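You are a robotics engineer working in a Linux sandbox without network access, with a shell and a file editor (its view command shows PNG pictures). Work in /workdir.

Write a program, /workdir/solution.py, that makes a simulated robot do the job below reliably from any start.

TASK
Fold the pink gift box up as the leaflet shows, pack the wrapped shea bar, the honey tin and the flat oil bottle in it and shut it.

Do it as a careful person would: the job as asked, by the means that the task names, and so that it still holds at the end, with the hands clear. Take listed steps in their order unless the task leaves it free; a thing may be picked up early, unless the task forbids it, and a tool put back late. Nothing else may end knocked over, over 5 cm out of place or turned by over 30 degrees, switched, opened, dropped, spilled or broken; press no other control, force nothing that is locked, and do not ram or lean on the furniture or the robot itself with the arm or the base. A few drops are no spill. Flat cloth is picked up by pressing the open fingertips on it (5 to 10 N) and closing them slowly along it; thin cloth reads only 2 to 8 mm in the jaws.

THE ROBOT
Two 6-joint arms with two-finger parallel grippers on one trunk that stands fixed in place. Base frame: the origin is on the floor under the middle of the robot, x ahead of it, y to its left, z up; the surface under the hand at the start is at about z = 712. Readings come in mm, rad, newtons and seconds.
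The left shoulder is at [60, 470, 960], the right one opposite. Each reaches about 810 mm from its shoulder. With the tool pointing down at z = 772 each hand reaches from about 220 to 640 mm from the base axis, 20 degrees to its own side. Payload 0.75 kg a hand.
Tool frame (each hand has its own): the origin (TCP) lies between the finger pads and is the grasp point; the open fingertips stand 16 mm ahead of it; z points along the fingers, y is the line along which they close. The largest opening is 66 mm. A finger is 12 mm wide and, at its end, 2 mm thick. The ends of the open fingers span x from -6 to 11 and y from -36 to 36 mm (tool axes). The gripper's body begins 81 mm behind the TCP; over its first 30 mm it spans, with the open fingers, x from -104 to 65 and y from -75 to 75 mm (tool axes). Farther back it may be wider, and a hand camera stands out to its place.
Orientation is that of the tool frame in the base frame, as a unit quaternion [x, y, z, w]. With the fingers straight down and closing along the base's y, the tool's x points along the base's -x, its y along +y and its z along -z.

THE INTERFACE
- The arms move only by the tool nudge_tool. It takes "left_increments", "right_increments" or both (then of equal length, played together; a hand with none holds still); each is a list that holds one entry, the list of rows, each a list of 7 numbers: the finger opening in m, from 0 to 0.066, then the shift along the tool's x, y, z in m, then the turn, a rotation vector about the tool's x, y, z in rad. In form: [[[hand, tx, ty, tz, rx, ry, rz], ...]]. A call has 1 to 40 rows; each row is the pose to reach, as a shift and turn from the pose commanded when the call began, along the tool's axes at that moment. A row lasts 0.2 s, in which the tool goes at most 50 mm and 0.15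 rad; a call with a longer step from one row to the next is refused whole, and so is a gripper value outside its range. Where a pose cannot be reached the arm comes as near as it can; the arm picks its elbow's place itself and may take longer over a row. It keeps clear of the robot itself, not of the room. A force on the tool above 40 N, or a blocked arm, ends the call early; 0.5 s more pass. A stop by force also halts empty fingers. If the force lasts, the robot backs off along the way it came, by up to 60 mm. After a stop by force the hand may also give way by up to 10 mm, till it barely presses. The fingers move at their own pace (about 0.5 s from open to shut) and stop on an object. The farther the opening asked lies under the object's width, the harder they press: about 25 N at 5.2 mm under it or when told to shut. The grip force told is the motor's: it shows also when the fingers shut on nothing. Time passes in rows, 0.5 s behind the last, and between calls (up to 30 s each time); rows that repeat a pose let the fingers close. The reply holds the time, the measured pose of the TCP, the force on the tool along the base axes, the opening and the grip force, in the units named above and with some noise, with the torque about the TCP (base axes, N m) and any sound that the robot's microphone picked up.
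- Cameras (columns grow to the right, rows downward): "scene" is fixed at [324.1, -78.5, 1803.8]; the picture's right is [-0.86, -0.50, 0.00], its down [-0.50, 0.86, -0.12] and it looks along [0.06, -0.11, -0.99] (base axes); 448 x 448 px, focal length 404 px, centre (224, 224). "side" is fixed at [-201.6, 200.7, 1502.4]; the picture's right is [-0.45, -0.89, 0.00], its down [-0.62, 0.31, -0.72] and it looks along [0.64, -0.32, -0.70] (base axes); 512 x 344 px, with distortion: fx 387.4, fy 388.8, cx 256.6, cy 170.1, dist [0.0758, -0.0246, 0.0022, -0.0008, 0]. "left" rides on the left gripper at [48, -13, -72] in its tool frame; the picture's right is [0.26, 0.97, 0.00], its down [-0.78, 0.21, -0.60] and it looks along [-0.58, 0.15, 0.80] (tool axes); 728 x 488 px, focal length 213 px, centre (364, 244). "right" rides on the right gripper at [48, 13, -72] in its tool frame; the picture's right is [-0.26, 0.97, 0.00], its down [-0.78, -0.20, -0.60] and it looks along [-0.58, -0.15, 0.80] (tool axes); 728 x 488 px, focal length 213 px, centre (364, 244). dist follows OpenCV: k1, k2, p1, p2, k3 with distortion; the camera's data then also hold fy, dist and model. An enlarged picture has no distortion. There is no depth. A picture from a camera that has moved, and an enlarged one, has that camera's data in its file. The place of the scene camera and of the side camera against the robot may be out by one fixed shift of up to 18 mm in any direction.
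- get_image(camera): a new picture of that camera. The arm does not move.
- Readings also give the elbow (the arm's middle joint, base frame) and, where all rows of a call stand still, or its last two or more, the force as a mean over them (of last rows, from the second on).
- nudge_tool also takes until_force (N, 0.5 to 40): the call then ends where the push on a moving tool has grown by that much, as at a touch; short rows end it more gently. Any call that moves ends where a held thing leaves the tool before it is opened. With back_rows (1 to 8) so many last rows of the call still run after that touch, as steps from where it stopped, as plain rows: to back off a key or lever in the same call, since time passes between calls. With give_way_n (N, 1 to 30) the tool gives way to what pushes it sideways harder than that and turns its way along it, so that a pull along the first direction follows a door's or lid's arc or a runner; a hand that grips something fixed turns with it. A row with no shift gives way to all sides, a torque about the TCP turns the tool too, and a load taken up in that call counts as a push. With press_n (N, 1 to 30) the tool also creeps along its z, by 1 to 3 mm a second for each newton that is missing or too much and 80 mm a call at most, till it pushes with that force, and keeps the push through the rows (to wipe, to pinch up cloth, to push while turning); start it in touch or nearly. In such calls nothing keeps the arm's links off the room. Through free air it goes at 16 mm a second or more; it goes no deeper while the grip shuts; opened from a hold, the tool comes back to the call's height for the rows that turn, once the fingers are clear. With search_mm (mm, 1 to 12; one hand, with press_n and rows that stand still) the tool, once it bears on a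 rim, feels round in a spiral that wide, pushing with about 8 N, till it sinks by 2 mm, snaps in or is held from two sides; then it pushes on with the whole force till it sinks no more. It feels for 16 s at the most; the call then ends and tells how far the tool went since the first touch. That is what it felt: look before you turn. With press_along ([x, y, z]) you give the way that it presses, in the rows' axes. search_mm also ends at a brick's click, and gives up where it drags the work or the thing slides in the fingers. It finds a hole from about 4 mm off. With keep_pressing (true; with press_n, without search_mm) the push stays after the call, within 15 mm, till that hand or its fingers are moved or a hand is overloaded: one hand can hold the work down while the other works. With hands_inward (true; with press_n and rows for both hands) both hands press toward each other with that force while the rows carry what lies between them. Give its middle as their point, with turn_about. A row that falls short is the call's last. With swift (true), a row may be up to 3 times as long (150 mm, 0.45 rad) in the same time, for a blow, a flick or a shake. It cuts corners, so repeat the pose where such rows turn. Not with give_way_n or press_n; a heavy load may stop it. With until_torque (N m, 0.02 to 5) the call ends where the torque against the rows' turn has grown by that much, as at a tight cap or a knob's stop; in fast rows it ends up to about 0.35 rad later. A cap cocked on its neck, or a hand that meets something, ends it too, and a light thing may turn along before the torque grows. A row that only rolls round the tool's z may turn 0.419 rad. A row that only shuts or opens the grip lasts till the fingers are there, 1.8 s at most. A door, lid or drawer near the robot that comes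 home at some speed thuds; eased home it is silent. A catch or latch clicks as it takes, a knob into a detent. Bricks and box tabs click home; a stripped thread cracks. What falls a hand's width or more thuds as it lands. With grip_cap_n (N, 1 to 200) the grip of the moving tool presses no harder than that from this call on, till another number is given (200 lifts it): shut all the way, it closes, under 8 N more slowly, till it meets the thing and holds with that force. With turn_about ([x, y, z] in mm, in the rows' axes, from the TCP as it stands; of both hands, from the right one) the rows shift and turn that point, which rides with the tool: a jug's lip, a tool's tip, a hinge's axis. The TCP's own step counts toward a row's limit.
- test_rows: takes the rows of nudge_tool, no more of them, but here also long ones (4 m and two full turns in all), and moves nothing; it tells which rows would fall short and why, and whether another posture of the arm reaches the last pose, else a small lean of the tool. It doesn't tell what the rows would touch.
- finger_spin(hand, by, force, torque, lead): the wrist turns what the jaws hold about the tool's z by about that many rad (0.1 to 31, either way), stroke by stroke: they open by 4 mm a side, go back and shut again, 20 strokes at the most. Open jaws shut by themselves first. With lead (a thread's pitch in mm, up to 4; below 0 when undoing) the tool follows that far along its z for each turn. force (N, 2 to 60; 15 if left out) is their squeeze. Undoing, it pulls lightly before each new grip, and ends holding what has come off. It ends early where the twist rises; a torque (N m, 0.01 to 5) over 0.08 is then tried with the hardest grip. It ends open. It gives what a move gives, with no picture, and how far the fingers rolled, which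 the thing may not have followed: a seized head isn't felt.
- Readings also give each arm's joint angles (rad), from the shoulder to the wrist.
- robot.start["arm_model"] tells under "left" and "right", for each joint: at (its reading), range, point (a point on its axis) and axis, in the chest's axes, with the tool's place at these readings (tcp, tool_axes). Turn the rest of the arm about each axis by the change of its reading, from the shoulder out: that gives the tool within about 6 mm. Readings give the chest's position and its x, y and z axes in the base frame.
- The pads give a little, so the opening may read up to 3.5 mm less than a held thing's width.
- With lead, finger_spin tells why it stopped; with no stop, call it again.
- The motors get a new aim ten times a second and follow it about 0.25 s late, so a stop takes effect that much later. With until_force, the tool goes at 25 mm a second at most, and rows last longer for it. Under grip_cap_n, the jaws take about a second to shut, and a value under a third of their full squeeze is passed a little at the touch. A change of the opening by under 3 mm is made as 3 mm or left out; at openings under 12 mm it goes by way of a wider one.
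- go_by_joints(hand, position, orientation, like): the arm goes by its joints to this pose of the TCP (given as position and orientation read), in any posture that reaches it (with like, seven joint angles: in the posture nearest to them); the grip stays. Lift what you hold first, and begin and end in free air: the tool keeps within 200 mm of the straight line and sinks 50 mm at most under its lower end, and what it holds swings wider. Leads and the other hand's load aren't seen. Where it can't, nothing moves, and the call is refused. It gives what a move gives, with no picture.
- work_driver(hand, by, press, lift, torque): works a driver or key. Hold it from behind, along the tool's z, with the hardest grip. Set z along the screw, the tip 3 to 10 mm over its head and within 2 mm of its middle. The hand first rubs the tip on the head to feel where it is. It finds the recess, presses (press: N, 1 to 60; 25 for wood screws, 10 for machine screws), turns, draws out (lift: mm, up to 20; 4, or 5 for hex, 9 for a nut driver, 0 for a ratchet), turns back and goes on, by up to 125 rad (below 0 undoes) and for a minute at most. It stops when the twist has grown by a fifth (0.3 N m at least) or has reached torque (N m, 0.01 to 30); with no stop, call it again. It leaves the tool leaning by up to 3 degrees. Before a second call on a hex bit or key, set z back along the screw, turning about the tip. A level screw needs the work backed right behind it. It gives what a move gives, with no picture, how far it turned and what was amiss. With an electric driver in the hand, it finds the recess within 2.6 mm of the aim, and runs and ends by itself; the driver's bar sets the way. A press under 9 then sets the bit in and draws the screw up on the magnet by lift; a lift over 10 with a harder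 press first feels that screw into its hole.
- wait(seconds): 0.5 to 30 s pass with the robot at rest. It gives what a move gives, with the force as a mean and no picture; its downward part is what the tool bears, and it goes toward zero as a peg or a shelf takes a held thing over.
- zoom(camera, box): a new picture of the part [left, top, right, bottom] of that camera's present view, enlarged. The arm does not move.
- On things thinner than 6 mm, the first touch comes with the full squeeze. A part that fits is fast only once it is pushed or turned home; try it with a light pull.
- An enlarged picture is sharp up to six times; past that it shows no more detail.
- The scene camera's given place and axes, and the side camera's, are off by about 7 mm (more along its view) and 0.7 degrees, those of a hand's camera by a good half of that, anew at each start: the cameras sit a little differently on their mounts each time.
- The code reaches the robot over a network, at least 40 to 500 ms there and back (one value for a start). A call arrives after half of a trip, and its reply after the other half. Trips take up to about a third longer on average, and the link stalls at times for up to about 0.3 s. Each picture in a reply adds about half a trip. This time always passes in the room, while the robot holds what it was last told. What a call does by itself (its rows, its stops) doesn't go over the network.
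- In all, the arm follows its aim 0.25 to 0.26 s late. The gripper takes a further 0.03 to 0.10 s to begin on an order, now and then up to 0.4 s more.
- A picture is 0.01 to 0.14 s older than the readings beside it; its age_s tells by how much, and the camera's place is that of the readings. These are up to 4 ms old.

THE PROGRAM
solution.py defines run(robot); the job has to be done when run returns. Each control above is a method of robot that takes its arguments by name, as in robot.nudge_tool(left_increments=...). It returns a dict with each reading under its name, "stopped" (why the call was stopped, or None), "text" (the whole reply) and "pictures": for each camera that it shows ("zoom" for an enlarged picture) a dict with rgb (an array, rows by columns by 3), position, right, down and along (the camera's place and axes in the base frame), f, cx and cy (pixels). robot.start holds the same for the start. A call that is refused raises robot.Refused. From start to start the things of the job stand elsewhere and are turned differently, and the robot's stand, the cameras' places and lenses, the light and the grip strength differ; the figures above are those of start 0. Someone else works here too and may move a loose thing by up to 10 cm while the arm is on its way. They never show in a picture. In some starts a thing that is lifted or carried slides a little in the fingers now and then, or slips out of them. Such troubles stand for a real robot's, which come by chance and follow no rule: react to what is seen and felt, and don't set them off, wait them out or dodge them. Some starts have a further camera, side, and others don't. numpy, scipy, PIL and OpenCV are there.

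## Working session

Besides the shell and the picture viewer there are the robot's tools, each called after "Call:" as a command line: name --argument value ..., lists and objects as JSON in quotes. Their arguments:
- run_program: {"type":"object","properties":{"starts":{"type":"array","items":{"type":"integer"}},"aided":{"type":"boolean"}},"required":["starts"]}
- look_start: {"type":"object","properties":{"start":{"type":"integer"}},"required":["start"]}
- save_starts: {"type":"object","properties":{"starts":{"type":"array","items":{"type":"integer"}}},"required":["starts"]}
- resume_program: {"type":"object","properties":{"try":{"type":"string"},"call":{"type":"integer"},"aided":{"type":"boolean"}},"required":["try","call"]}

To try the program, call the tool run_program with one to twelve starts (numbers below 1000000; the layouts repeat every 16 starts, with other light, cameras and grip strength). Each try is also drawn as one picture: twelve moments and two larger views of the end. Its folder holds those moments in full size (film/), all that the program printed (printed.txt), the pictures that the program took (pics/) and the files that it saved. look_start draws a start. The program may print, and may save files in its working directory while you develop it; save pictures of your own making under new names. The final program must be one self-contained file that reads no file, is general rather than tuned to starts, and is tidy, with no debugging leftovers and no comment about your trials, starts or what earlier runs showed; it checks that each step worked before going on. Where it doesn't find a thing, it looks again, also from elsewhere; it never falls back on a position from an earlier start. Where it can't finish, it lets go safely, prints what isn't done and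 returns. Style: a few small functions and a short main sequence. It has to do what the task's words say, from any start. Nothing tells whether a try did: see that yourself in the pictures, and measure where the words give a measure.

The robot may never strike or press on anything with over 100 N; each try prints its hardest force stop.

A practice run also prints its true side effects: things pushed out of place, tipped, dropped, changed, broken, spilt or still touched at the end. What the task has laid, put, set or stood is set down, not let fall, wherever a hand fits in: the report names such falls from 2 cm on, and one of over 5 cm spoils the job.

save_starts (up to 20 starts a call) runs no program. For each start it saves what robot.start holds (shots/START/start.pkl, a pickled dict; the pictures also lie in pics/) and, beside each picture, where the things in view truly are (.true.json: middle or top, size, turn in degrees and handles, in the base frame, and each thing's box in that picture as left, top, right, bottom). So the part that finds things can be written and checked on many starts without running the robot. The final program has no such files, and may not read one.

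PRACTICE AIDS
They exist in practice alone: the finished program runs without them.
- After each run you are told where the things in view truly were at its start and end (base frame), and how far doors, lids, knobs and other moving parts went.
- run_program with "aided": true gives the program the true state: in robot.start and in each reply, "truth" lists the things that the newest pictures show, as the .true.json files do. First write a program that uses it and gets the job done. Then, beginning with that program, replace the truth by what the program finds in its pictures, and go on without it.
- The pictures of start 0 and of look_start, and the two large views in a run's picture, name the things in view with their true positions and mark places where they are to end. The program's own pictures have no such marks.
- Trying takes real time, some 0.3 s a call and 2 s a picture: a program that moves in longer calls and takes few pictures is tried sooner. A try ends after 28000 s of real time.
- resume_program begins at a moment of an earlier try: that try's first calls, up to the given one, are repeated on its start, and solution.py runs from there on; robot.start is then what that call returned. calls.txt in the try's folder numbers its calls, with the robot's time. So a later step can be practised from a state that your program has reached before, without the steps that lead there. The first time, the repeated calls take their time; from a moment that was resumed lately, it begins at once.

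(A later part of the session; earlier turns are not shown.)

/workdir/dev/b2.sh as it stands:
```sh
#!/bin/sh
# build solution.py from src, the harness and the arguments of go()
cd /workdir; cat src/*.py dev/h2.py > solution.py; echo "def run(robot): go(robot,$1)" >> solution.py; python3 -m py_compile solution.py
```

```bash
cd /workdir; cat runs/102_start115/log.txt | tail -40; cat src/i_fold.py src/z_main.py
```

```text
694 1888s look right FLAP (382 -11 y179) err [ 7.6 -0.7] 0.2 FLAP=2/2
700 1914s stroke right FLAP 2 
710 1929s look right FLAP (382 -11 y179) err [ 7.8 -0.2] -0.8 FLAP=23/23
715 1961s stroke right FLAP 23 
727 1976s look right FLAP (382 -10 y179) err [7.8 0.2] -0.7 FLAP=63/61
732 2008s crease right FLAP 63 
746 2024s look right FLAP (382 -12 y179) err [ 7.9 -1.7] -0.7 FLAP=81/80
===== 8 restore_back call 751 2024s real 759s (375 -11 713 y180 t0) LS=89 RS=89 LFE=90 RFE=90 LBE=84 RBE=82 FW=89 WT=87 IW=92 BW=3 FLAP=80 LW=88 RW=88
751 2054s look right BW (383 -12 y179) err [ 8.6 -1.5] -0.6 BW=4/3
757 2076s pinch_and_lead right  30 20 
765 2106s look right BW (383 -12 y179) err [ 7.8 -2.5] -0.5 BW=16/14
771 2128s pinch_and_lead right  30 20 
779 2157s look right BW (384 -11 y180) err [ 8.2 -1.9] -0.4 BW=20/17
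785 2173s swing_lid  (376 -10 713 y180 t0) LS=89 RS=89 LFE=90 RFE=90 LBE=90 RBE=90 FW=89 WT=87 IW=92 BW=91 LID=10 FLAP=80 LW=88 RW=88
797 2202s look right BW LID (383 -11 y179) err [ 7.9 -1.3] -0.5 BW=44/44 LID=1/3 RBE=79/85
===== 9 pack call 802 2202s real 934s (376 -10 713 y180 t0) LS=89 RS=89 LFE=90 RFE=90 LBE=85 RBE=85 FW=89 WT=87 IW=92 BW=44 LID=3 FLAP=79 LW=88 RW=88
802 2222s find_items   tin s0.80 [493 186 722][ 7 -1] t0 bottle s0.86 [574 228 721][ 7 -3] t0 bar s0.81 [573  36 722][ 6 -2] t0
808 2231s look left (383 -11 y180) err [ 6. -1.] -0.4 RBE=79/85
810 2246s drag left  w20.0
817 2253s find_items   tin s0.80 [493 186 722][ 7 -1] t0 bottle s0.86 [574 228 721][ 7 -3] t0 bar s0.82 [532  72 722][ 7 -2] t0
819 2262s look left (383 -10 y180) err [ 6.3 -0.8] -0.4 RBE=79/85
821 2277s take left bar  bar s0.74 [531  70 722][8 0] t0 w40.3
826 2298s set_down left bar  bar s0.74 [334 -34 725] t0 w47.4
835 2311s find_items   tin s0.80 [493 186 722][ 7 -1] t0 bottle s0.86 [574 228 721][ 7 -3] t0 bar s0.81 [334 -34 725][ 7 -1] t0
838 2320s look left (381 -10 y180) err [ 6.4 -0.4] -0.1 RBE=79/85
840 2335s take left tin  tin s0.83 [495 187 722][ 5 -2] t0 w49.6
845 2350s set_down left tin  tin s0.83 [370  17 725] t0 w57.6
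853 2362s find_items   tin s0.76 [370  17 725][ 6 -2] t0 bottle s0.86 [574 228 721][ 7 -3] t0 bar s0.81 [334 -34 725][ 7 -2] t0
856 2371s look left (381 -10 y180) err [ 6.3 -0.5] 0.0 RBE=79/85
858 2384s take left bottle  bottle s0.70 [576 229 721][ 5 -4] t0 w35.2
863 2400s set_down left bottle  bottle s0.70 [417 -35 724] t0 w43.2
871 2406s find_items   tin s0.75 [370  17 725][ 7 -2] t0 bottle s0.71 [417 -35 724][ 6 -2] t0 bar s0.82 [335 -34 725][ 6 -2] t0
===== 10 shut_lid call 873 2406s real 1046s (376 -10 713 y180 t0) LS=89 RS=89 LFE=90 RFE=90 LBE=85 RBE=85 FW=89 WT=87 IW=92 BW=43 LID=2 FLAP=79 LW=88 RW=88
873 2416s look right BW LID (383 -11 y180) err [ 7.3 -1.4] -0.3 BW=42/43 LID=3/2 RBE=79/85
877 2434s look right FLAP (382 -10 y180) err [ 7.  -0.9] -0.2 FLAP=86/79 RBE=78/85
884 2454s look left (382 -10 y180) err [ 6.6 -0.4] -0.2 FLAP=86/79 RBE=78/85
888 2484s swing_lid  (376 -11 714 y180 t0) LS=89 RS=89 LFE=90 RFE=90 LBE=85 RBE=85 FW=89 WT=87 IW=92 BW=90 LID=47 FLAP=79 LW=88 RW=88
897 2506s tuck_flap  (375 -11 713 y179 t0) LS=89 RS=89 LFE=90 RFE=90 LBE=90 RBE=85 FW=89 WT=87 IW=92 BW=90 LID=80 FLAP=97 LW=88 RW=88
920 2553s look right BW LID (382 -12 y179) err [ 7.  -1.9] 0.1 BW=88/87 LID=89/90 RBE=78/89 RW=82/88
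===== end call 926 2564s real 1164s (375 -11 713 y179 t0) LS=89 RS=89 LFE=90 RFE=90 LBE=89 RBE=89 FW=89 WT=87 IW=93 BW=87 LID=90 FLAP=89 LW=88 RW=88


# ---- Folding ---------------------------------------------------------------------------------------------------------

def hold(rig, arm, y, least=15, grip=66):
    """Pins the box to the table on its middle line, the wrist leaning out of the other hand's way."""
    point = rig.box.at(0, y, CARD)
    rig.press(arm, point, leaning(arm, point, [rig.box.way(0, -arm.side)], least), grip, 15)


def straddling(anchor, out, R, tilt, width, grip=None):
    """One fingertip on the anchor and the other that far outward, with the hand tilted inward."""
    swing = spin(np.cross(out, UP), tilt)
    tip = anchor + swing @ out * width / 2 + 2 * np.sin(np.radians(max(tilt, 0))) * UP
    return tip, swing @ R, width if grip is None else grip


def stance(rig, arm, name, inset):
    """The best way to straddle a crease: its leeway, the anchor, the way out, the hand's axes and its greatest tilt."""
    box, options = rig.box, []
    out = box.way(*PANELS[name][2])
    for top, foot, roll in product((30, 24, 18), FLAPS[name][1], (np.eye(3), FLIP)):
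        anchor, R = box.at(*foot, CARD) - inset * out, axes(-UP, out) @ roll
        leeway = rig.leeway(arm, [straddling(anchor, out, R, tilt, 66) for tilt in (-5, 12, top)])
        options.append((leeway, anchor, out, R, top))
        if leeway > 0.05:
            break
    return max(options, key=lambda option: min(option[0], 0.05) + option[4] / 1000)


def pin(rig, arm, anchor, out, R, height):
    """Pins the card with one fingertip while the other stands on the table at a flap's edge; returns the anchor."""
    rig.travel(arm, *straddling(anchor + 6 * out + (18 + height) * UP, out, R, -5, 66))
    anchor = anchor + rig.touch(arm, *straddling(anchor + 6 * out + 2.8 * UP, out, R, -5, 66), 6)
    arm.push = -2 * UP
    rig.move(arm, *straddling(anchor - 2 * out + 2.2 * UP, out, R, -4.5, 66), speed=3, hold=1)
    anchor = anchor + out * (out @ (arm.pose()[0] - arm.aim[0]) - 3)
    arm.push = -22 * UP
    rig.play({arm: [straddling(anchor, out, R, -3, 66)] * 2})
    return anchor


def close_over(rig, arm, anchor, out, R, tilt, last):
    """Shuts the jaws step by step around the pinning fingertip while the flap yields."""
    for _ in range(8):
        goal = max(last, arm.width - 9)
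        if arm.width > last + 2 and arm.squeeze < 3.5:
            rig.play({arm: [straddling(anchor, out, R, tilt, (arm.width + 2 * goal) / 3, goal - 2)] * 2}, grip_cap_n=8)


def release(rig, arm, anchor, out, R, tilt):
    """Unpins the card, lets the flap spring back as the jaws open, and draws the hand away."""
    arm.push = 0 * UP
    rig.move(arm, straddling(anchor + 2 * UP, out, R, tilt, arm.width)[0], grip=arm.width, hold=1)
    widths = np.linspace(arm.width, 66, 3 + int((66 - arm.width) / 8))[1:]
    rig.play({arm: [straddling(anchor + (4 + (width - arm.width) / 10) * UP, out, R, tilt, width) for width in widths]})
    rig.move(arm, spared(arm.aim[0] - 24 * arm.aim[1][:, 2] + 20 * UP, arm.aim[1], 3), speed=15)


def stroke(rig, arm, name, angle):
    """Pins the card behind a crease with one fingertip and lifts the flap's edge with the other by tilting the hand."""
    length = FLAPS[name][0]
    reach, rise = length * along(angle)
    inset = min(64 - reach, 34)
    _, planned, out, R, top = stance(rig, arm, name, inset)
    anchor, path = pin(rig, arm, planned, out, R, rise), []
    inset -= max(0, (anchor - planned) @ out)
    for tilt in (*np.linspace(-2.7, -2, 5), *np.linspace(1, top, 6)):
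        lead = np.arcsin(min(0.7, (rise + inset * along(tilt)[1]) / length))
        width = length * np.cos(lead) + inset * along(tilt)[0] - 2
        path.append(straddling(anchor, out, R, tilt, width, width - 10))
    rig.play({arm: path}, grip_cap_n=10.5 if angle < 19 else 8)
    if angle > 19 and name != "inner":
        close_over(rig, arm, anchor, out, R, top, inset * along(110)[1] / along(110 - top)[1] + 4)
        rig.call("wait", seconds=2)
    release(rig, arm, anchor, out, R, top)


def crease(rig, arm, name, angle):
    """Pins the card with one fingertip and bends a standing flap far over with the other."""
    length = FLAPS[name][0]
    inset = min(length + 3, 60 - length * along(angle)[0])
    _, anchor, out, R, top = stance(rig, arm, name, inset)
    rig.travel(arm, *straddling(anchor + 60 * UP, out, R, 0, 66))
    anchor = anchor + rig.touch(arm, *straddling(anchor, out, R, 0, 66))
    arm.push = -20 * UP
    rig.move(arm, hold=1)
    close_over(rig, arm, anchor, out, R, 0, 52)
    rig.play({arm: [straddling(anchor, out, R, tilt, arm.width, arm.aim[2]) for tilt in np.linspace(0, top, 7)]})
    bend = 132 if name == "flap" else 162  # the lid's flap keeps some spring, which holds the lid shut
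    close_over(rig, arm, anchor, out, R, top, inset * along(bend)[1] / along(bend - top)[1])
    rig.call("wait", seconds=5 if name in SIDES else 1)
    release(rig, arm, anchor, out, R, top)


def fold_flap(rig, arm, name, least):
    """Works a flap up until it stays at that angle or more."""
    for _ in range(9):
        box = look(rig, arm, name)
        angle = box.angles[name] + (box.angles["top"] if name == "inner" else 0)
        if angle >= least:
            return
        if angle < 50:
            stroke(rig, arm, name, max(angle, 0))
        else:
            crease(rig, arm, name, angle)
            least -= 1.5
    raise Failed("a flap does not stay up")


def pinch_and_lead(rig, arm, path, opening, parting, back=0, way=None):
    """Takes a panel by its faces at the first pose, coming that way or fingers first, leads it on and lets it go.

    To set a crease, it dwells at the last pose and follows the panel so many poses back as it springs."""
    tip, R, _ = path[0]
    rig.travel(arm, tip - 38 * (R[:, 2] if way is None else way), R, opening)
    rig.guarded(arm, arm.line(tip, speed=10) + [(tip, R, opening)], rows=6)
    rig.play({arm: path[:1] * 4}, grip_cap_n=20)
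    rig.play({arm: path + path[-1:]})
    if back:
        rig.call("wait", seconds=1.5)
        rig.play({arm: path[:-back - 1:-1]})
    rig.withdraw(arm, parting)


def sliding(box, place, part, sx, y, roll):
    """Path of a hand that holds a side at y and slides the box that part of the way to a place."""
    side, tool = ("side", sx), axes([-sx, 0, 0], UP) @ roll
    boxes = [box.towards(place, share) for share in np.linspace(0, part, 22)]
    return [(*moved.on(side, [sx * 116, y, 0], {side: 90}, tool), 0) for moved in boxes]


def slide(rig, place):
    """Takes the box by a standing side and slides it to a place."""
    arm = rig.right
    rig.park(rig.left)
    for _ in range(5):
        box = look(rig, arm)
        if box.near(place, 10, 3):
            return
        sides = [sx for sx in (1, -1) if box.angles["side", sx] >= min(50, max(map(box.angles.get, SIDES)))]
        ways = [(part, sliding(box, place, part, *grasp))
                for part in (1, 0.5) for grasp in product(sides, (0, 30, -30), (np.eye(3), FLIP))]
        part, path = max(ways, key=lambda way: min(0.05, arm.room(way[1][::3])))
        pinch_and_lead(rig, arm, path, 66, 56)
        there = box.towards(place, part)
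        rig.tracker.assume(Tracker.PLACE, [*there.origin[:2], there.yaw])
    raise Failed("the blank does not come to its place")


def look_after(rig, arm, place):
    """Measures the box with one hand's camera, and slides it back first if it has strayed from its place."""
    rig.park(rig.other(arm))
    if not look(rig, arm).near(place, 30, 12):
        slide(rig, place)
        rig.park(rig.other(arm))
        look(rig, arm)
    return rig.box


def fetch_blank(rig):
    """Draws the blank to a handy distance, raises one side as a handle and slides it within reach of both hands."""
    arm = rig.right
    rig.park(rig.left)
    for _ in range(5):
        box = look(rig, arm)
        leeways = {side: min(stance(rig, arm, side, 16)[0], 0.1) + box.angles[side] / 1000 for side in SIDES}
        side = max(SIDES, key=leeways.get)
        crept = box.at(-65 * side[1], 0)  # the loose blank creeps away from the side being raised
        if crept[0] > 250 and box.origin[0] < 412 and leeways[side] > 0.02 or box.angles[side] > 50:
            fold_flap(rig, arm, side, 53)
            return slide(rig, SIDE_PLACE)
        way = unit(SIDE_PLACE.origin - box.origin)
        drag(rig, arm, box.at(0, 40, CARD), way)
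        rig.tracker.assume(Tracker.PLACE, [*(box.origin + 45 * way)[:2], box.yaw], [30, 30, 8])
    raise Failed("neither side of the blank is within reach")


def fold_sides(rig):
    """Stands both sides up, with the left hand holding the blank down."""
    look_after(rig, rig.left, SIDE_PLACE)
    hold(rig, rig.left, -150)
    for side in SIDES:
        fold_flap(rig, rig.right, side, 86)


def fold_ear(rig, arm, sx, sy):
    """Takes an ear by its faces and turns it far in, so that it rests across the side."""
    ear, side = ("ear", sx, sy), ("side", sx)
    for _ in range(4):
        box = look(rig, arm, ear)
        if box.angles[ear] > 77:
            return
        stages = through([(90, box.angles[ear]), (88, 75), (86, 157)], 11)
        tool = axes([-sx, -0.1 * sy, 0], UP)
        path = [(*box.on(ear, [117.5 * sx, 99 * sy, 0], {side: a, ear: b}, tool), 0) for a, b in stages]
        pinch_and_lead(rig, arm, arm.best_roll(path), 40, 18, back=8)
        rig.tracker.assume(ear, 85)
    raise Failed("an ear does not stay in")


def fold_ears(rig):
    """Turns the back ears in with the right hand and the front ears with the left."""
    slide(rig, WORKPLACE)
    for arm, sy, pinned in ((rig.right, 1, -150), (rig.left, -1, 190)):
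        look_after(rig, rig.other(arm), WORKPLACE)
        hold(rig, rig.other(arm), pinned)
        for sx in (1, -1):
            fold_ear(rig, arm, sx, sy)


def rolling(box, wall, bend, tilt, beyond, opened):
    """One fingertip on the inner wall as it rolls in; opened, the other stands that far beyond the front wall's foot."""
    out, facing = box.way(0, -1), wall + bend
    u, z = (48.1 * along(wall) + 6.9 * along(wall + bend * (0.2 + bend / 600)) + 46 * along(facing)
            + 2.5 * along(facing - 90) - 14 * along(max(facing, 113 + tilt)))
    width, swing = (beyond - u) * opened, spin(np.cross(out, UP), tilt)
    return box.at(-60, -71.7 - u, CARD / 2 + max(z, 2)) + swing @ out * width / 2, swing @ axes(-UP, out), width


def propping(box, wall):
    """Open jaws, the outer finger against the top of the front wall."""
    u, z = 48.1 * along(wall) + 3 * along(wall - 90) - 14 * along(max(wall, 55))
    return straddling(box.at(-60, -71.7 - u, max(z, 3)), box.way(0, 1), axes(-UP, box.way(0, -1)), 35, 66)


def roll_path(box):
    """Path of a hand that raises the front wall, flat or half folded, and rolls the inner wall over it and down."""
    out, front, bent = box.way(0, -1), min(box.angles["front"], 82), box.angles["top"] + box.angles["inner"]
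    stages = through([(82, 98, 0, 16, 1), (82, 135, 0, 12, 1), (88, 178, 0, 3, 1)], (6, 8))
    down = [rolling(box, *stage) for stage in stages[:-1]]
    if front + bent > 115:
        path = [propping(box, wall) for wall in np.linspace(front - 8, 85, 10)]
        tip, R, grip = path[0]
        approach = [(tip - far * R[:, 2], R, grip) for far in (55, 40, 30, 20, 10, 0)]
        return approach + path + between(path[-1], down[4], 8) + down[5:]
    stages = [(max(wall, front), min(bent + more, 88), tilt, 0, 0)
              for wall, more, tilt in ((0, 0, -30), (24, 16, -30), (55, 22, -28), (82, 32, -8))]
    path = [rolling(box, *stage) for stage in through([*stages, (82, 98, 0, 16, 1)], (5, 5, 6, 6))[:-1]]
    tip, R, grip = path[0]
    return [(tip + far * out + max(far - 10, 0) * UP, R, grip) for far in (20, 15, 10, 7, 4, 0)] + path + down


def roll_front_in(rig, box):
    """With the left hand, rolls the inner wall over the ears, and draws the box a little nearer by the doubled wall."""
    arm = rig.left
    path = arm.best_roll(roll_path(box))
    rig.travel(arm, *path[0])
    rig.play({arm: path[:14]}, grip_cap_n=200)
    rig.follow(arm, path[14:-4])
    arm.push = -8 * UP
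    rig.play({arm: [(box.at(-60, -68.3, 18), path[-1][1], 0)] * 4})
    arm.push = 0 * UP
    rig.play({arm: [(arm.pose()[0], *arm.aim[1:])] * 4}, grip_cap_n=8)
    rig.withdraw(rig.right)
    there = box.towards(LAST_PLACE, 1)
    rig.move(arm, there.at(-60, -68.3, arm.aim[0][2] - TABLE - 2), there.R @ box.R.T @ arm.aim[1], speed=4, hold=2)
    rig.tracker.assume(Tracker.PLACE, [*there.origin[:2], there.yaw])
    for name in LOCKED:
        rig.tracker.assume(name, {"top": 60, "inner": 120}.get(name, 89))


def bear_down(rig, arm, top, inward):
    """Presses on the front wall's top, harder and harder while the fingers stay on it, and lifts them again."""
    rig.move(arm, top + 10 * UP, speed=15, hold=1)
    rig.move(arm, top + 3 * UP, speed=3, hold=1)
    for force in (10, 16, 20, 23, 26, 28, 30, 32):
        if arm.trail() < 10 and arm.force[2] < 33.5:
            arm.push = force * (inward * (not rig.clicks) - UP)
            rig.move(arm, hold=2)
            rig.call("wait", seconds=2)
    rig.call("wait", seconds=5)
    arm.push = 0 * UP
    rig.play({arm: [(arm.pose()[0], *arm.aim[1:])] * 2})
    rig.move(arm, np.r_[arm.aim[0][:2], TABLE + 72], speed=6)


def press_tabs_home(rig):
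    """With the right hand, presses on the front wall's top until both tabs have clicked into their slots."""
    arm = rig.right
    box = look(rig, arm)
    rig.travel(arm, box.at(62, 10, 85), lean(azimuth(box.way(1, 0)), 25, 270), 0, over=TABLE + 80)
    rig.move(arm, box.at(62, -66, 72))
    for y in (-66.5, -66.5, -64, -69):
        if not rig.clicks:
            bear_down(rig, arm, box.at(62, y, 52), box.way(0, 1) * (0.4 if rig.left.width > 12 else 0.1))
    rig.move(arm, box.at(62, 10, 85))


def lock_front(rig):
    """Raises the front wall, rolls the inner wall over the ears and presses its tabs into the base."""
    if not rig.clicks:
        if not rig.right.push.any():
            look(rig, rig.right, "front", "inner")
            hold(rig, rig.right, 190)
        if rig.box.angles["front"] < 12:
            fold_flap(rig, rig.left, "inner", 22)
        box = look_after(rig, rig.right, WORKPLACE)
        hold(rig, rig.right, 35, least=35, grip=12)
        roll_front_in(rig, box)
        press_tabs_home(rig)
        rig.park(rig.right)
        rig.withdraw(rig.left, 30)
    if not rig.clicks:
        raise Failed("the front wall's tabs have not taken")
    for name in LOCKED:
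        rig.tracker.assume(name, 89)
    if look(rig, rig.left, "front").angles["front"] < 80:
        rig.clicks = 0
        raise Failed("the front wall does not stand")


def hold_base(rig):
    """Pins the base with the left hand, unless that is there already."""
    if not rig.left.push.any():
        look_after(rig, rig.left, LAST_PLACE)
        hold(rig, rig.left, -3, least=20)


def check_back(rig, rest):
    """Sees that the back wall has come to rest at about that angle."""
    rig.tracker.assume("back", rest)
    if abs(look(rig, rig.right, "back", "lid").angles["back"] - rest) > 15:
        raise Failed("the back wall does not stay where it was put")


def raise_back(rig):
    """Tips the flap off the table, takes the lid by it and pulls the back wall upright against its ears."""
    hold_base(rig)
    if look(rig, rig.right, "back", "lid").angles["back"] > 8:
        lay_lid_down(rig)
    fold_flap(rig, rig.right, "flap", 14)
    box = rig.box
    start = max(box.angles["back"], 0), max(box.angles["lid"], 0), 43, 26
    stages = through([start, (30, 6, 14, 29), (60, 6, 0, 31), (98, 6, -16, 31)], 7)
    tool = axes([0, -1, 0], UP)
    path = [(*box.on("flap", [0, 252.4 + r, 0], {"back": a, "lid": b, "flap": c}, tool), 0) for a, b, c, r in stages]
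    pinch_and_lead(rig, rig.right, path, 34, 30, back=14, way=box.way(0, -1, -0.1))
    rig.tracker.assume("flap", 4)
    check_back(rig, 42)


def lay_lid_down(rig):
    """Presses the lid onto the table until it stays there."""
    hold(rig, rig.right, 150, least=0)
    rig.call("wait", seconds=15)
    rig.tracker.assume("lid", 0)
    check_back(rig, 3)


def crease_lid(rig):
    """Bends the lid's wings and flap in, for which the table has to back the lid."""
    hold_base(rig)
    lay_lid_down(rig)
    for name, least in ((("wing", 1), 86), (("wing", -1), 86), ("flap", 69)):
        fold_flap(rig, rig.right, name, least)


def lift_lid(rig):
    """Lifts the lid by one of its wings, so that it stays high enough for fingers to get under it."""
    arm = rig.right
    for top in (62, 68, 74):
        box = look(rig, arm, "back")
        if box.angles["back"] + box.angles["lid"] > 15:
            return
        stages = through([(max(box.angles["back"], 0), 0), (15, 4), (35, 4), (top, 4)], 4)
        tool = spin([1, 0, 0], -40) @ axes(-UP, np.array([1, 0, 0]))
        paths = [[(*box.on("lid", [82.5 * sx, 189.5, 18], {"back": a, "lid": b}, tool @ roll), 0) for a, b in stages]
                 for sx in (1, -1) for roll in (np.eye(3), FLIP)]
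        pinch_and_lead(rig, arm, max(paths, key=lambda path: rig.leeway(arm, path)), 30, 20, back=8)
        rig.tracker.assume("back", 21)
    raise Failed("the lid does not stay up")


def behind_lid(box, back, lid, r=97, off=4, tilt=35):
    """Open fingertips on the lid's outer face, r from its crease."""
    return box.on("lid", [0, 119.5 + r, -off], {"back": back, "lid": lid})[0], lean(azimuth(box.way(0, 1)), tilt, 180), 66


def swing_lid(rig, box, *stages):
    """Reaches behind the lid with the right hand and pushes it up through the stages; returns the path taken."""
    low = max(box.angles["back"] - 15, 6.5), max(box.angles["lid"] - 5, 0)
    path = [behind_lid(box, *stage) for stage in through([(*low, 160, 6, 42), (*low, 113, 6, 42), *stages], 4)]
    rig.travel(rig.right, *behind_lid(box, *low, 190, 6, 42))
    rig.guarded(rig.right, rig.right.line(*path[0], speed=15) + path)
    return path


def restore_back(rig):
    """Stands the back wall up against its ears again, so that its crease takes."""
    hold_base(rig)
    lift_lid(rig)
    path = swing_lid(rig, rig.box, (45, 5, 85, 6, 50), (70, 7, 45, 5, 52), (92, 8, 15, 4, 48))
    rig.call("wait", seconds=3)
    rig.play({rig.right: path[::-1]})
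    rig.withdraw(rig.right)
    check_back(rig, 42)


def packed(box, item, slack):
    """Whether a thing was set down near its slot and lies clear of where the lid's wings and flap come down."""
    x, y = box.local(item.footprint()).T
    near = item.boxed and np.linalg.norm(box.local(item.place) - item.slot) < slack
    return near and abs(x).max() < 75 and -58 < y.min() and y.max() < 70


def pack(rig):
    """Sets the things in their slots one by one, until all are seen there."""
    for _ in range(9):
        view = find_items(rig)
        if all(packed(rig.box, item, 25) for item in rig.items):
            return
        outside = [item for item in rig.items if not packed(rig.box, item, 11)]
        item = min(outside, key=lambda item: np.linalg.norm(item.place - rig.box.origin[:2]))
        box = look_after(rig, rig.left, LAST_PLACE)
        relocate(rig, view, item, [(box.at(*item.slot)[:2], box.yaw)])
    raise Failed(f"the {outside[0].name} is not in its place")


def brace_front(rig, box):
    """Sets the left fingertips against the front wall, so that the box cannot slide away from a push on its lid."""
    out = box.way(0, -1)
    tip, R, grip = rig.left.best_roll([(box.at(0, -73, 38), spin(np.cross(out, UP), -42) @ axes(-UP, out), 0)])[0]
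    rig.travel(rig.left, tip + 15 * out, R, grip)
    rig.move(rig.left, tip, speed=3, hold=1)


def tuck_flap(rig, box):
    """Bends the flap in with the left fingertips while the right ones lower the lid, until the flap is behind the wall.

    The left ones creep up the flap as they push: that jams the lid against the right ones, so the box cannot slide."""
    left, right = rig.arms

    def on_flap(lid, flap, r):
        return box.on("flap", [0, 252.4 + r, -3], {"back": 90, "lid": lid, "flap": flap})[0], left.aim[1], 0

    rest = min(box.angles["flap"], 80)
    rig.move(right, *behind_lid(box, 90, 58), speed=6)
    rig.move(left, box.at(0, -88, 55), speed=8)
    rig.move(left, box.at(0, -98, 92), speed=8)
    rig.move(right, *behind_lid(box, 90, 65), speed=6)
    for flap, r in ((rest - 15, 31), (rest, 30), (rest + 15, 25), (rest + 35, 22), (135, 21)):
        rig.move(left, *on_flap(65, flap, r), speed=5, hold=1)
    for lid, flap in ((68, 132), (71, 129), (74, 125), (77, 120)):
        rig.play({left: [on_flap(lid, flap, 21)] * 2, right: [behind_lid(box, 90, lid + 2)] * 2})
    rig.move(left, box.at(0, -100, 68), speed=10)


def shut_lid(rig):
    """Swings the lid over, tucks its wings and flap in, presses it down and sees that it stays."""
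    arm = rig.right
    rig.park(rig.left)
    box = look(rig, arm, "back", "lid")
    if box.angles["back"] + box.angles["lid"] < 160:
        look(rig, arm, "flap")
        box = look_after(rig, rig.left, LAST_PLACE)
        brace_front(rig, box)
        if box.angles["lid"] < 20:
            swing_lid(rig, box, (45, 10, 112, 6, 50), (70, 28, 108, 5, 42), (88, 50, 100, 4, 35))
        else:  # a lid that is bent already would run its wings into the ears unless the back wall goes first
            swing_lid(rig, box, (40, 0, -10, 6, 42), (92, 0, -10, 4, 45), (92, 58, 8, 4, 45), (90, 60, 97, 4, 35))
        tuck_flap(rig, box)
    else:
        rig.travel(arm, *behind_lid(box, 90, 65))
    rig.guarded(arm, [behind_lid(box, 90, lid) for lid in (78, 81, 84, 86, 88, 89, 90, 90, 90)])
    rig.call("wait", seconds=10)
    rig.move(arm, *behind_lid(box, 90, 84), speed=1)
    rig.withdraw(arm)
    for name in ("back", "lid", "flap"):
        rig.tracker.assume(name, 89)
    rig.park(rig.left)
    rig.call("wait", seconds=10)
    angles = look(rig, arm, "back", "lid").angles
    if angles["back"] + angles["lid"] < 174:
        raise Failed("the lid has sprung open")


# ---- The job ---------------------------------------------------------------------------------------------------------

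STEPS = [(calibrate, "finding the blank"), (clear_the_way, "making room for the blank"),
         (fetch_blank, "bringing the blank within reach"), (fold_sides, "raising the sides"),
         (fold_ears, "turning the ears in"), (lock_front, "locking the front wall"),
         (raise_back, "raising the back wall"), (crease_lid, "bending the lid's wings and flap in"),
         (restore_back, "raising the back wall again"), (pack, "packing the gifts"), (shut_lid, "shutting the lid")]


def attempt(rig, step, what):
    """Does a step, letting go and beginning it anew if it fails; returns whether it got done."""
    for _ in range(6):
        try:
            step(rig)
            return True
        except (Failed, rig.robot.Refused, ValueError) as trouble:
            print(f"Trouble {what}: {trouble}")
            rig.let_go()
    return False


def run(robot):
    rig = Rig(robot)
    for done, (step, what) in enumerate(STEPS):
        if not attempt(rig, step, what):
            print("Not done: " + ", ".join(what for _, what in STEPS[done:]))
            return
    rig.park(*rig.arms)
    print("The box is folded, packed and shut.")
```

View /workdir/runs/102_start115/film.png

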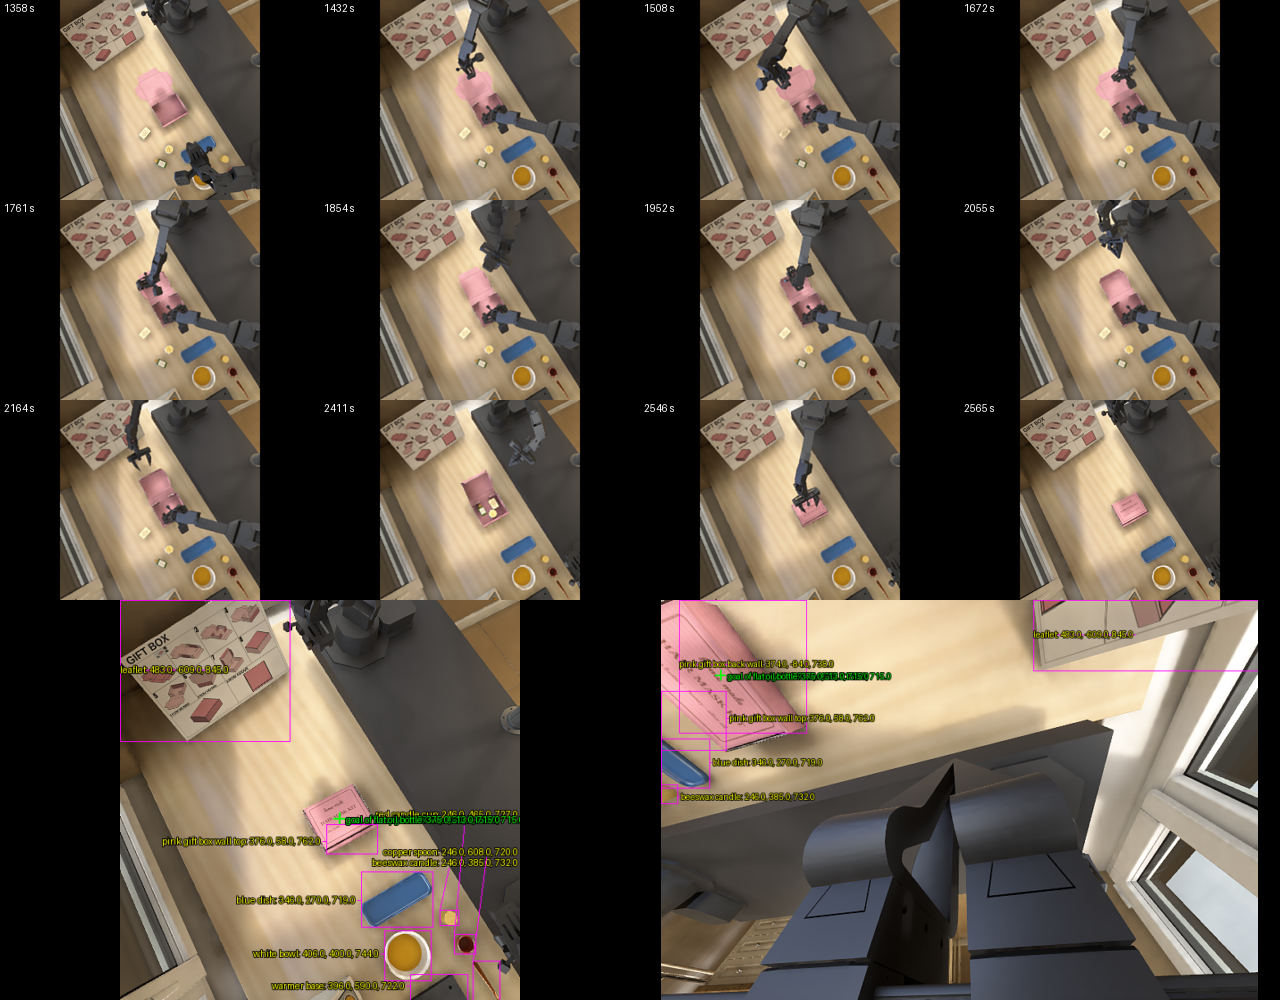

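```bash
cd /workdir; head -36 runs/102_start115/log.txt | cut -c1-170; cp -r src dev/src_102; dev/b2.sh "until=10,tries=4"
```

```text
===== 6 raise_back call 509 1358s real 0s (378 -10 714 y-179 t0) LS=89 RS=89 LFE=90 RFE=90 LBE=84 RBE=82 FW=89 WT=88 IW=91
509 1361s look left (384 -9 y181) err [6.5 0.3] -0.2
511 1372s hold left -3 
515 1392s look right BW LID (385 -11 y181) err [ 7.9 -0.2] -0.3 BW=-1/0 LID=2/-0
520 1418s look right FLAP (385 -10 y181) err [7.5 0. ] -0.4 FLAP=-1/0
526 1445s stroke right FLAP 0 
536 1461s look right FLAP (385 -11 y181) err [ 7.6 -1.5] -0.4 FLAP=22/22
541 1490s pinch_and_lead right  34 30 
549 1510s look right BW LID (382 -13 y180) err [ 7.6 -1.3] -0.1 BW=39/39 LID=2/2
===== 7 crease_lid call 554 1510s real 180s (375 -12 713 y-180 t0) LS=89 RS=89 LFE=90 RFE=90 LBE=85 RBE=85 FW=89 WT=88 IW=91 BW=39 LID=2 FLAP=3
554 1522s hold right 150 
559 1561s look right BW LID (383 -12 y180) err [ 8.3 -1.2] -0.1 BW=4/3 LID=-2/-0
566 1570s look right RW (382 -12 y180) err [ 7.4 -1.5] -0.4 RW=2/0
570 1589s stroke right RW 2 
579 1597s look right RW (382 -11 y180) err [ 6.9 -0.5] 0.1 RW=17/18
583 1617s stroke right RW 17 
592 1625s look right RW (382 -11 y180) err [ 6.9 -0.7] 0.1 RW=37/37
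596 1649s stroke right RW 37 
607 1658s look right RW (383 -11 y180) err [ 7.8 -0.9] -1.0 RW=58/59
611 1685s crease right RW 58 
625 1694s look right RW (382 -11 y180) err [ 6.9 -0.6] -0.7 RW=88/88
629 1706s look right LW (383 -12 y181) err [ 7.4 -1.4] -0.5 LW=0/0
633 1729s stroke right LW 0 
642 1742s look right LW (383 -12 y180) err [ 7.4 -1.3] -0.5 LW=3/5
646 1765s stroke right LW 3 
655 1778s look right LW (382 -12 y180) err [ 7.3 -1.8] 0.5 LW=25/23
659 1807s stroke right LW 25 
671 1820s look right LW (381 -11 y180) err [ 6.9 -0.9] 0.5 LW=58/57
675 1850s crease right LW 58 
690 1863s look right LW (382 -12 y179) err [ 7.2 -1.2] 0.5 LW=88/88
694 1888s look right FLAP (382 -11 y179) err [ 7.6 -0.7] 0.2 FLAP=2/2
700 1914s stroke right FLAP 2 
710 1929s look right FLAP (382 -11 y179) err [ 7.8 -0.2] -0.8 FLAP=23/23
715 1961s stroke right FLAP 23 
727 1976s look right FLAP (382 -10 y179) err [7.8 0.2] -0.7 FLAP=63/61
732 2008s crease right FLAP 63 
```

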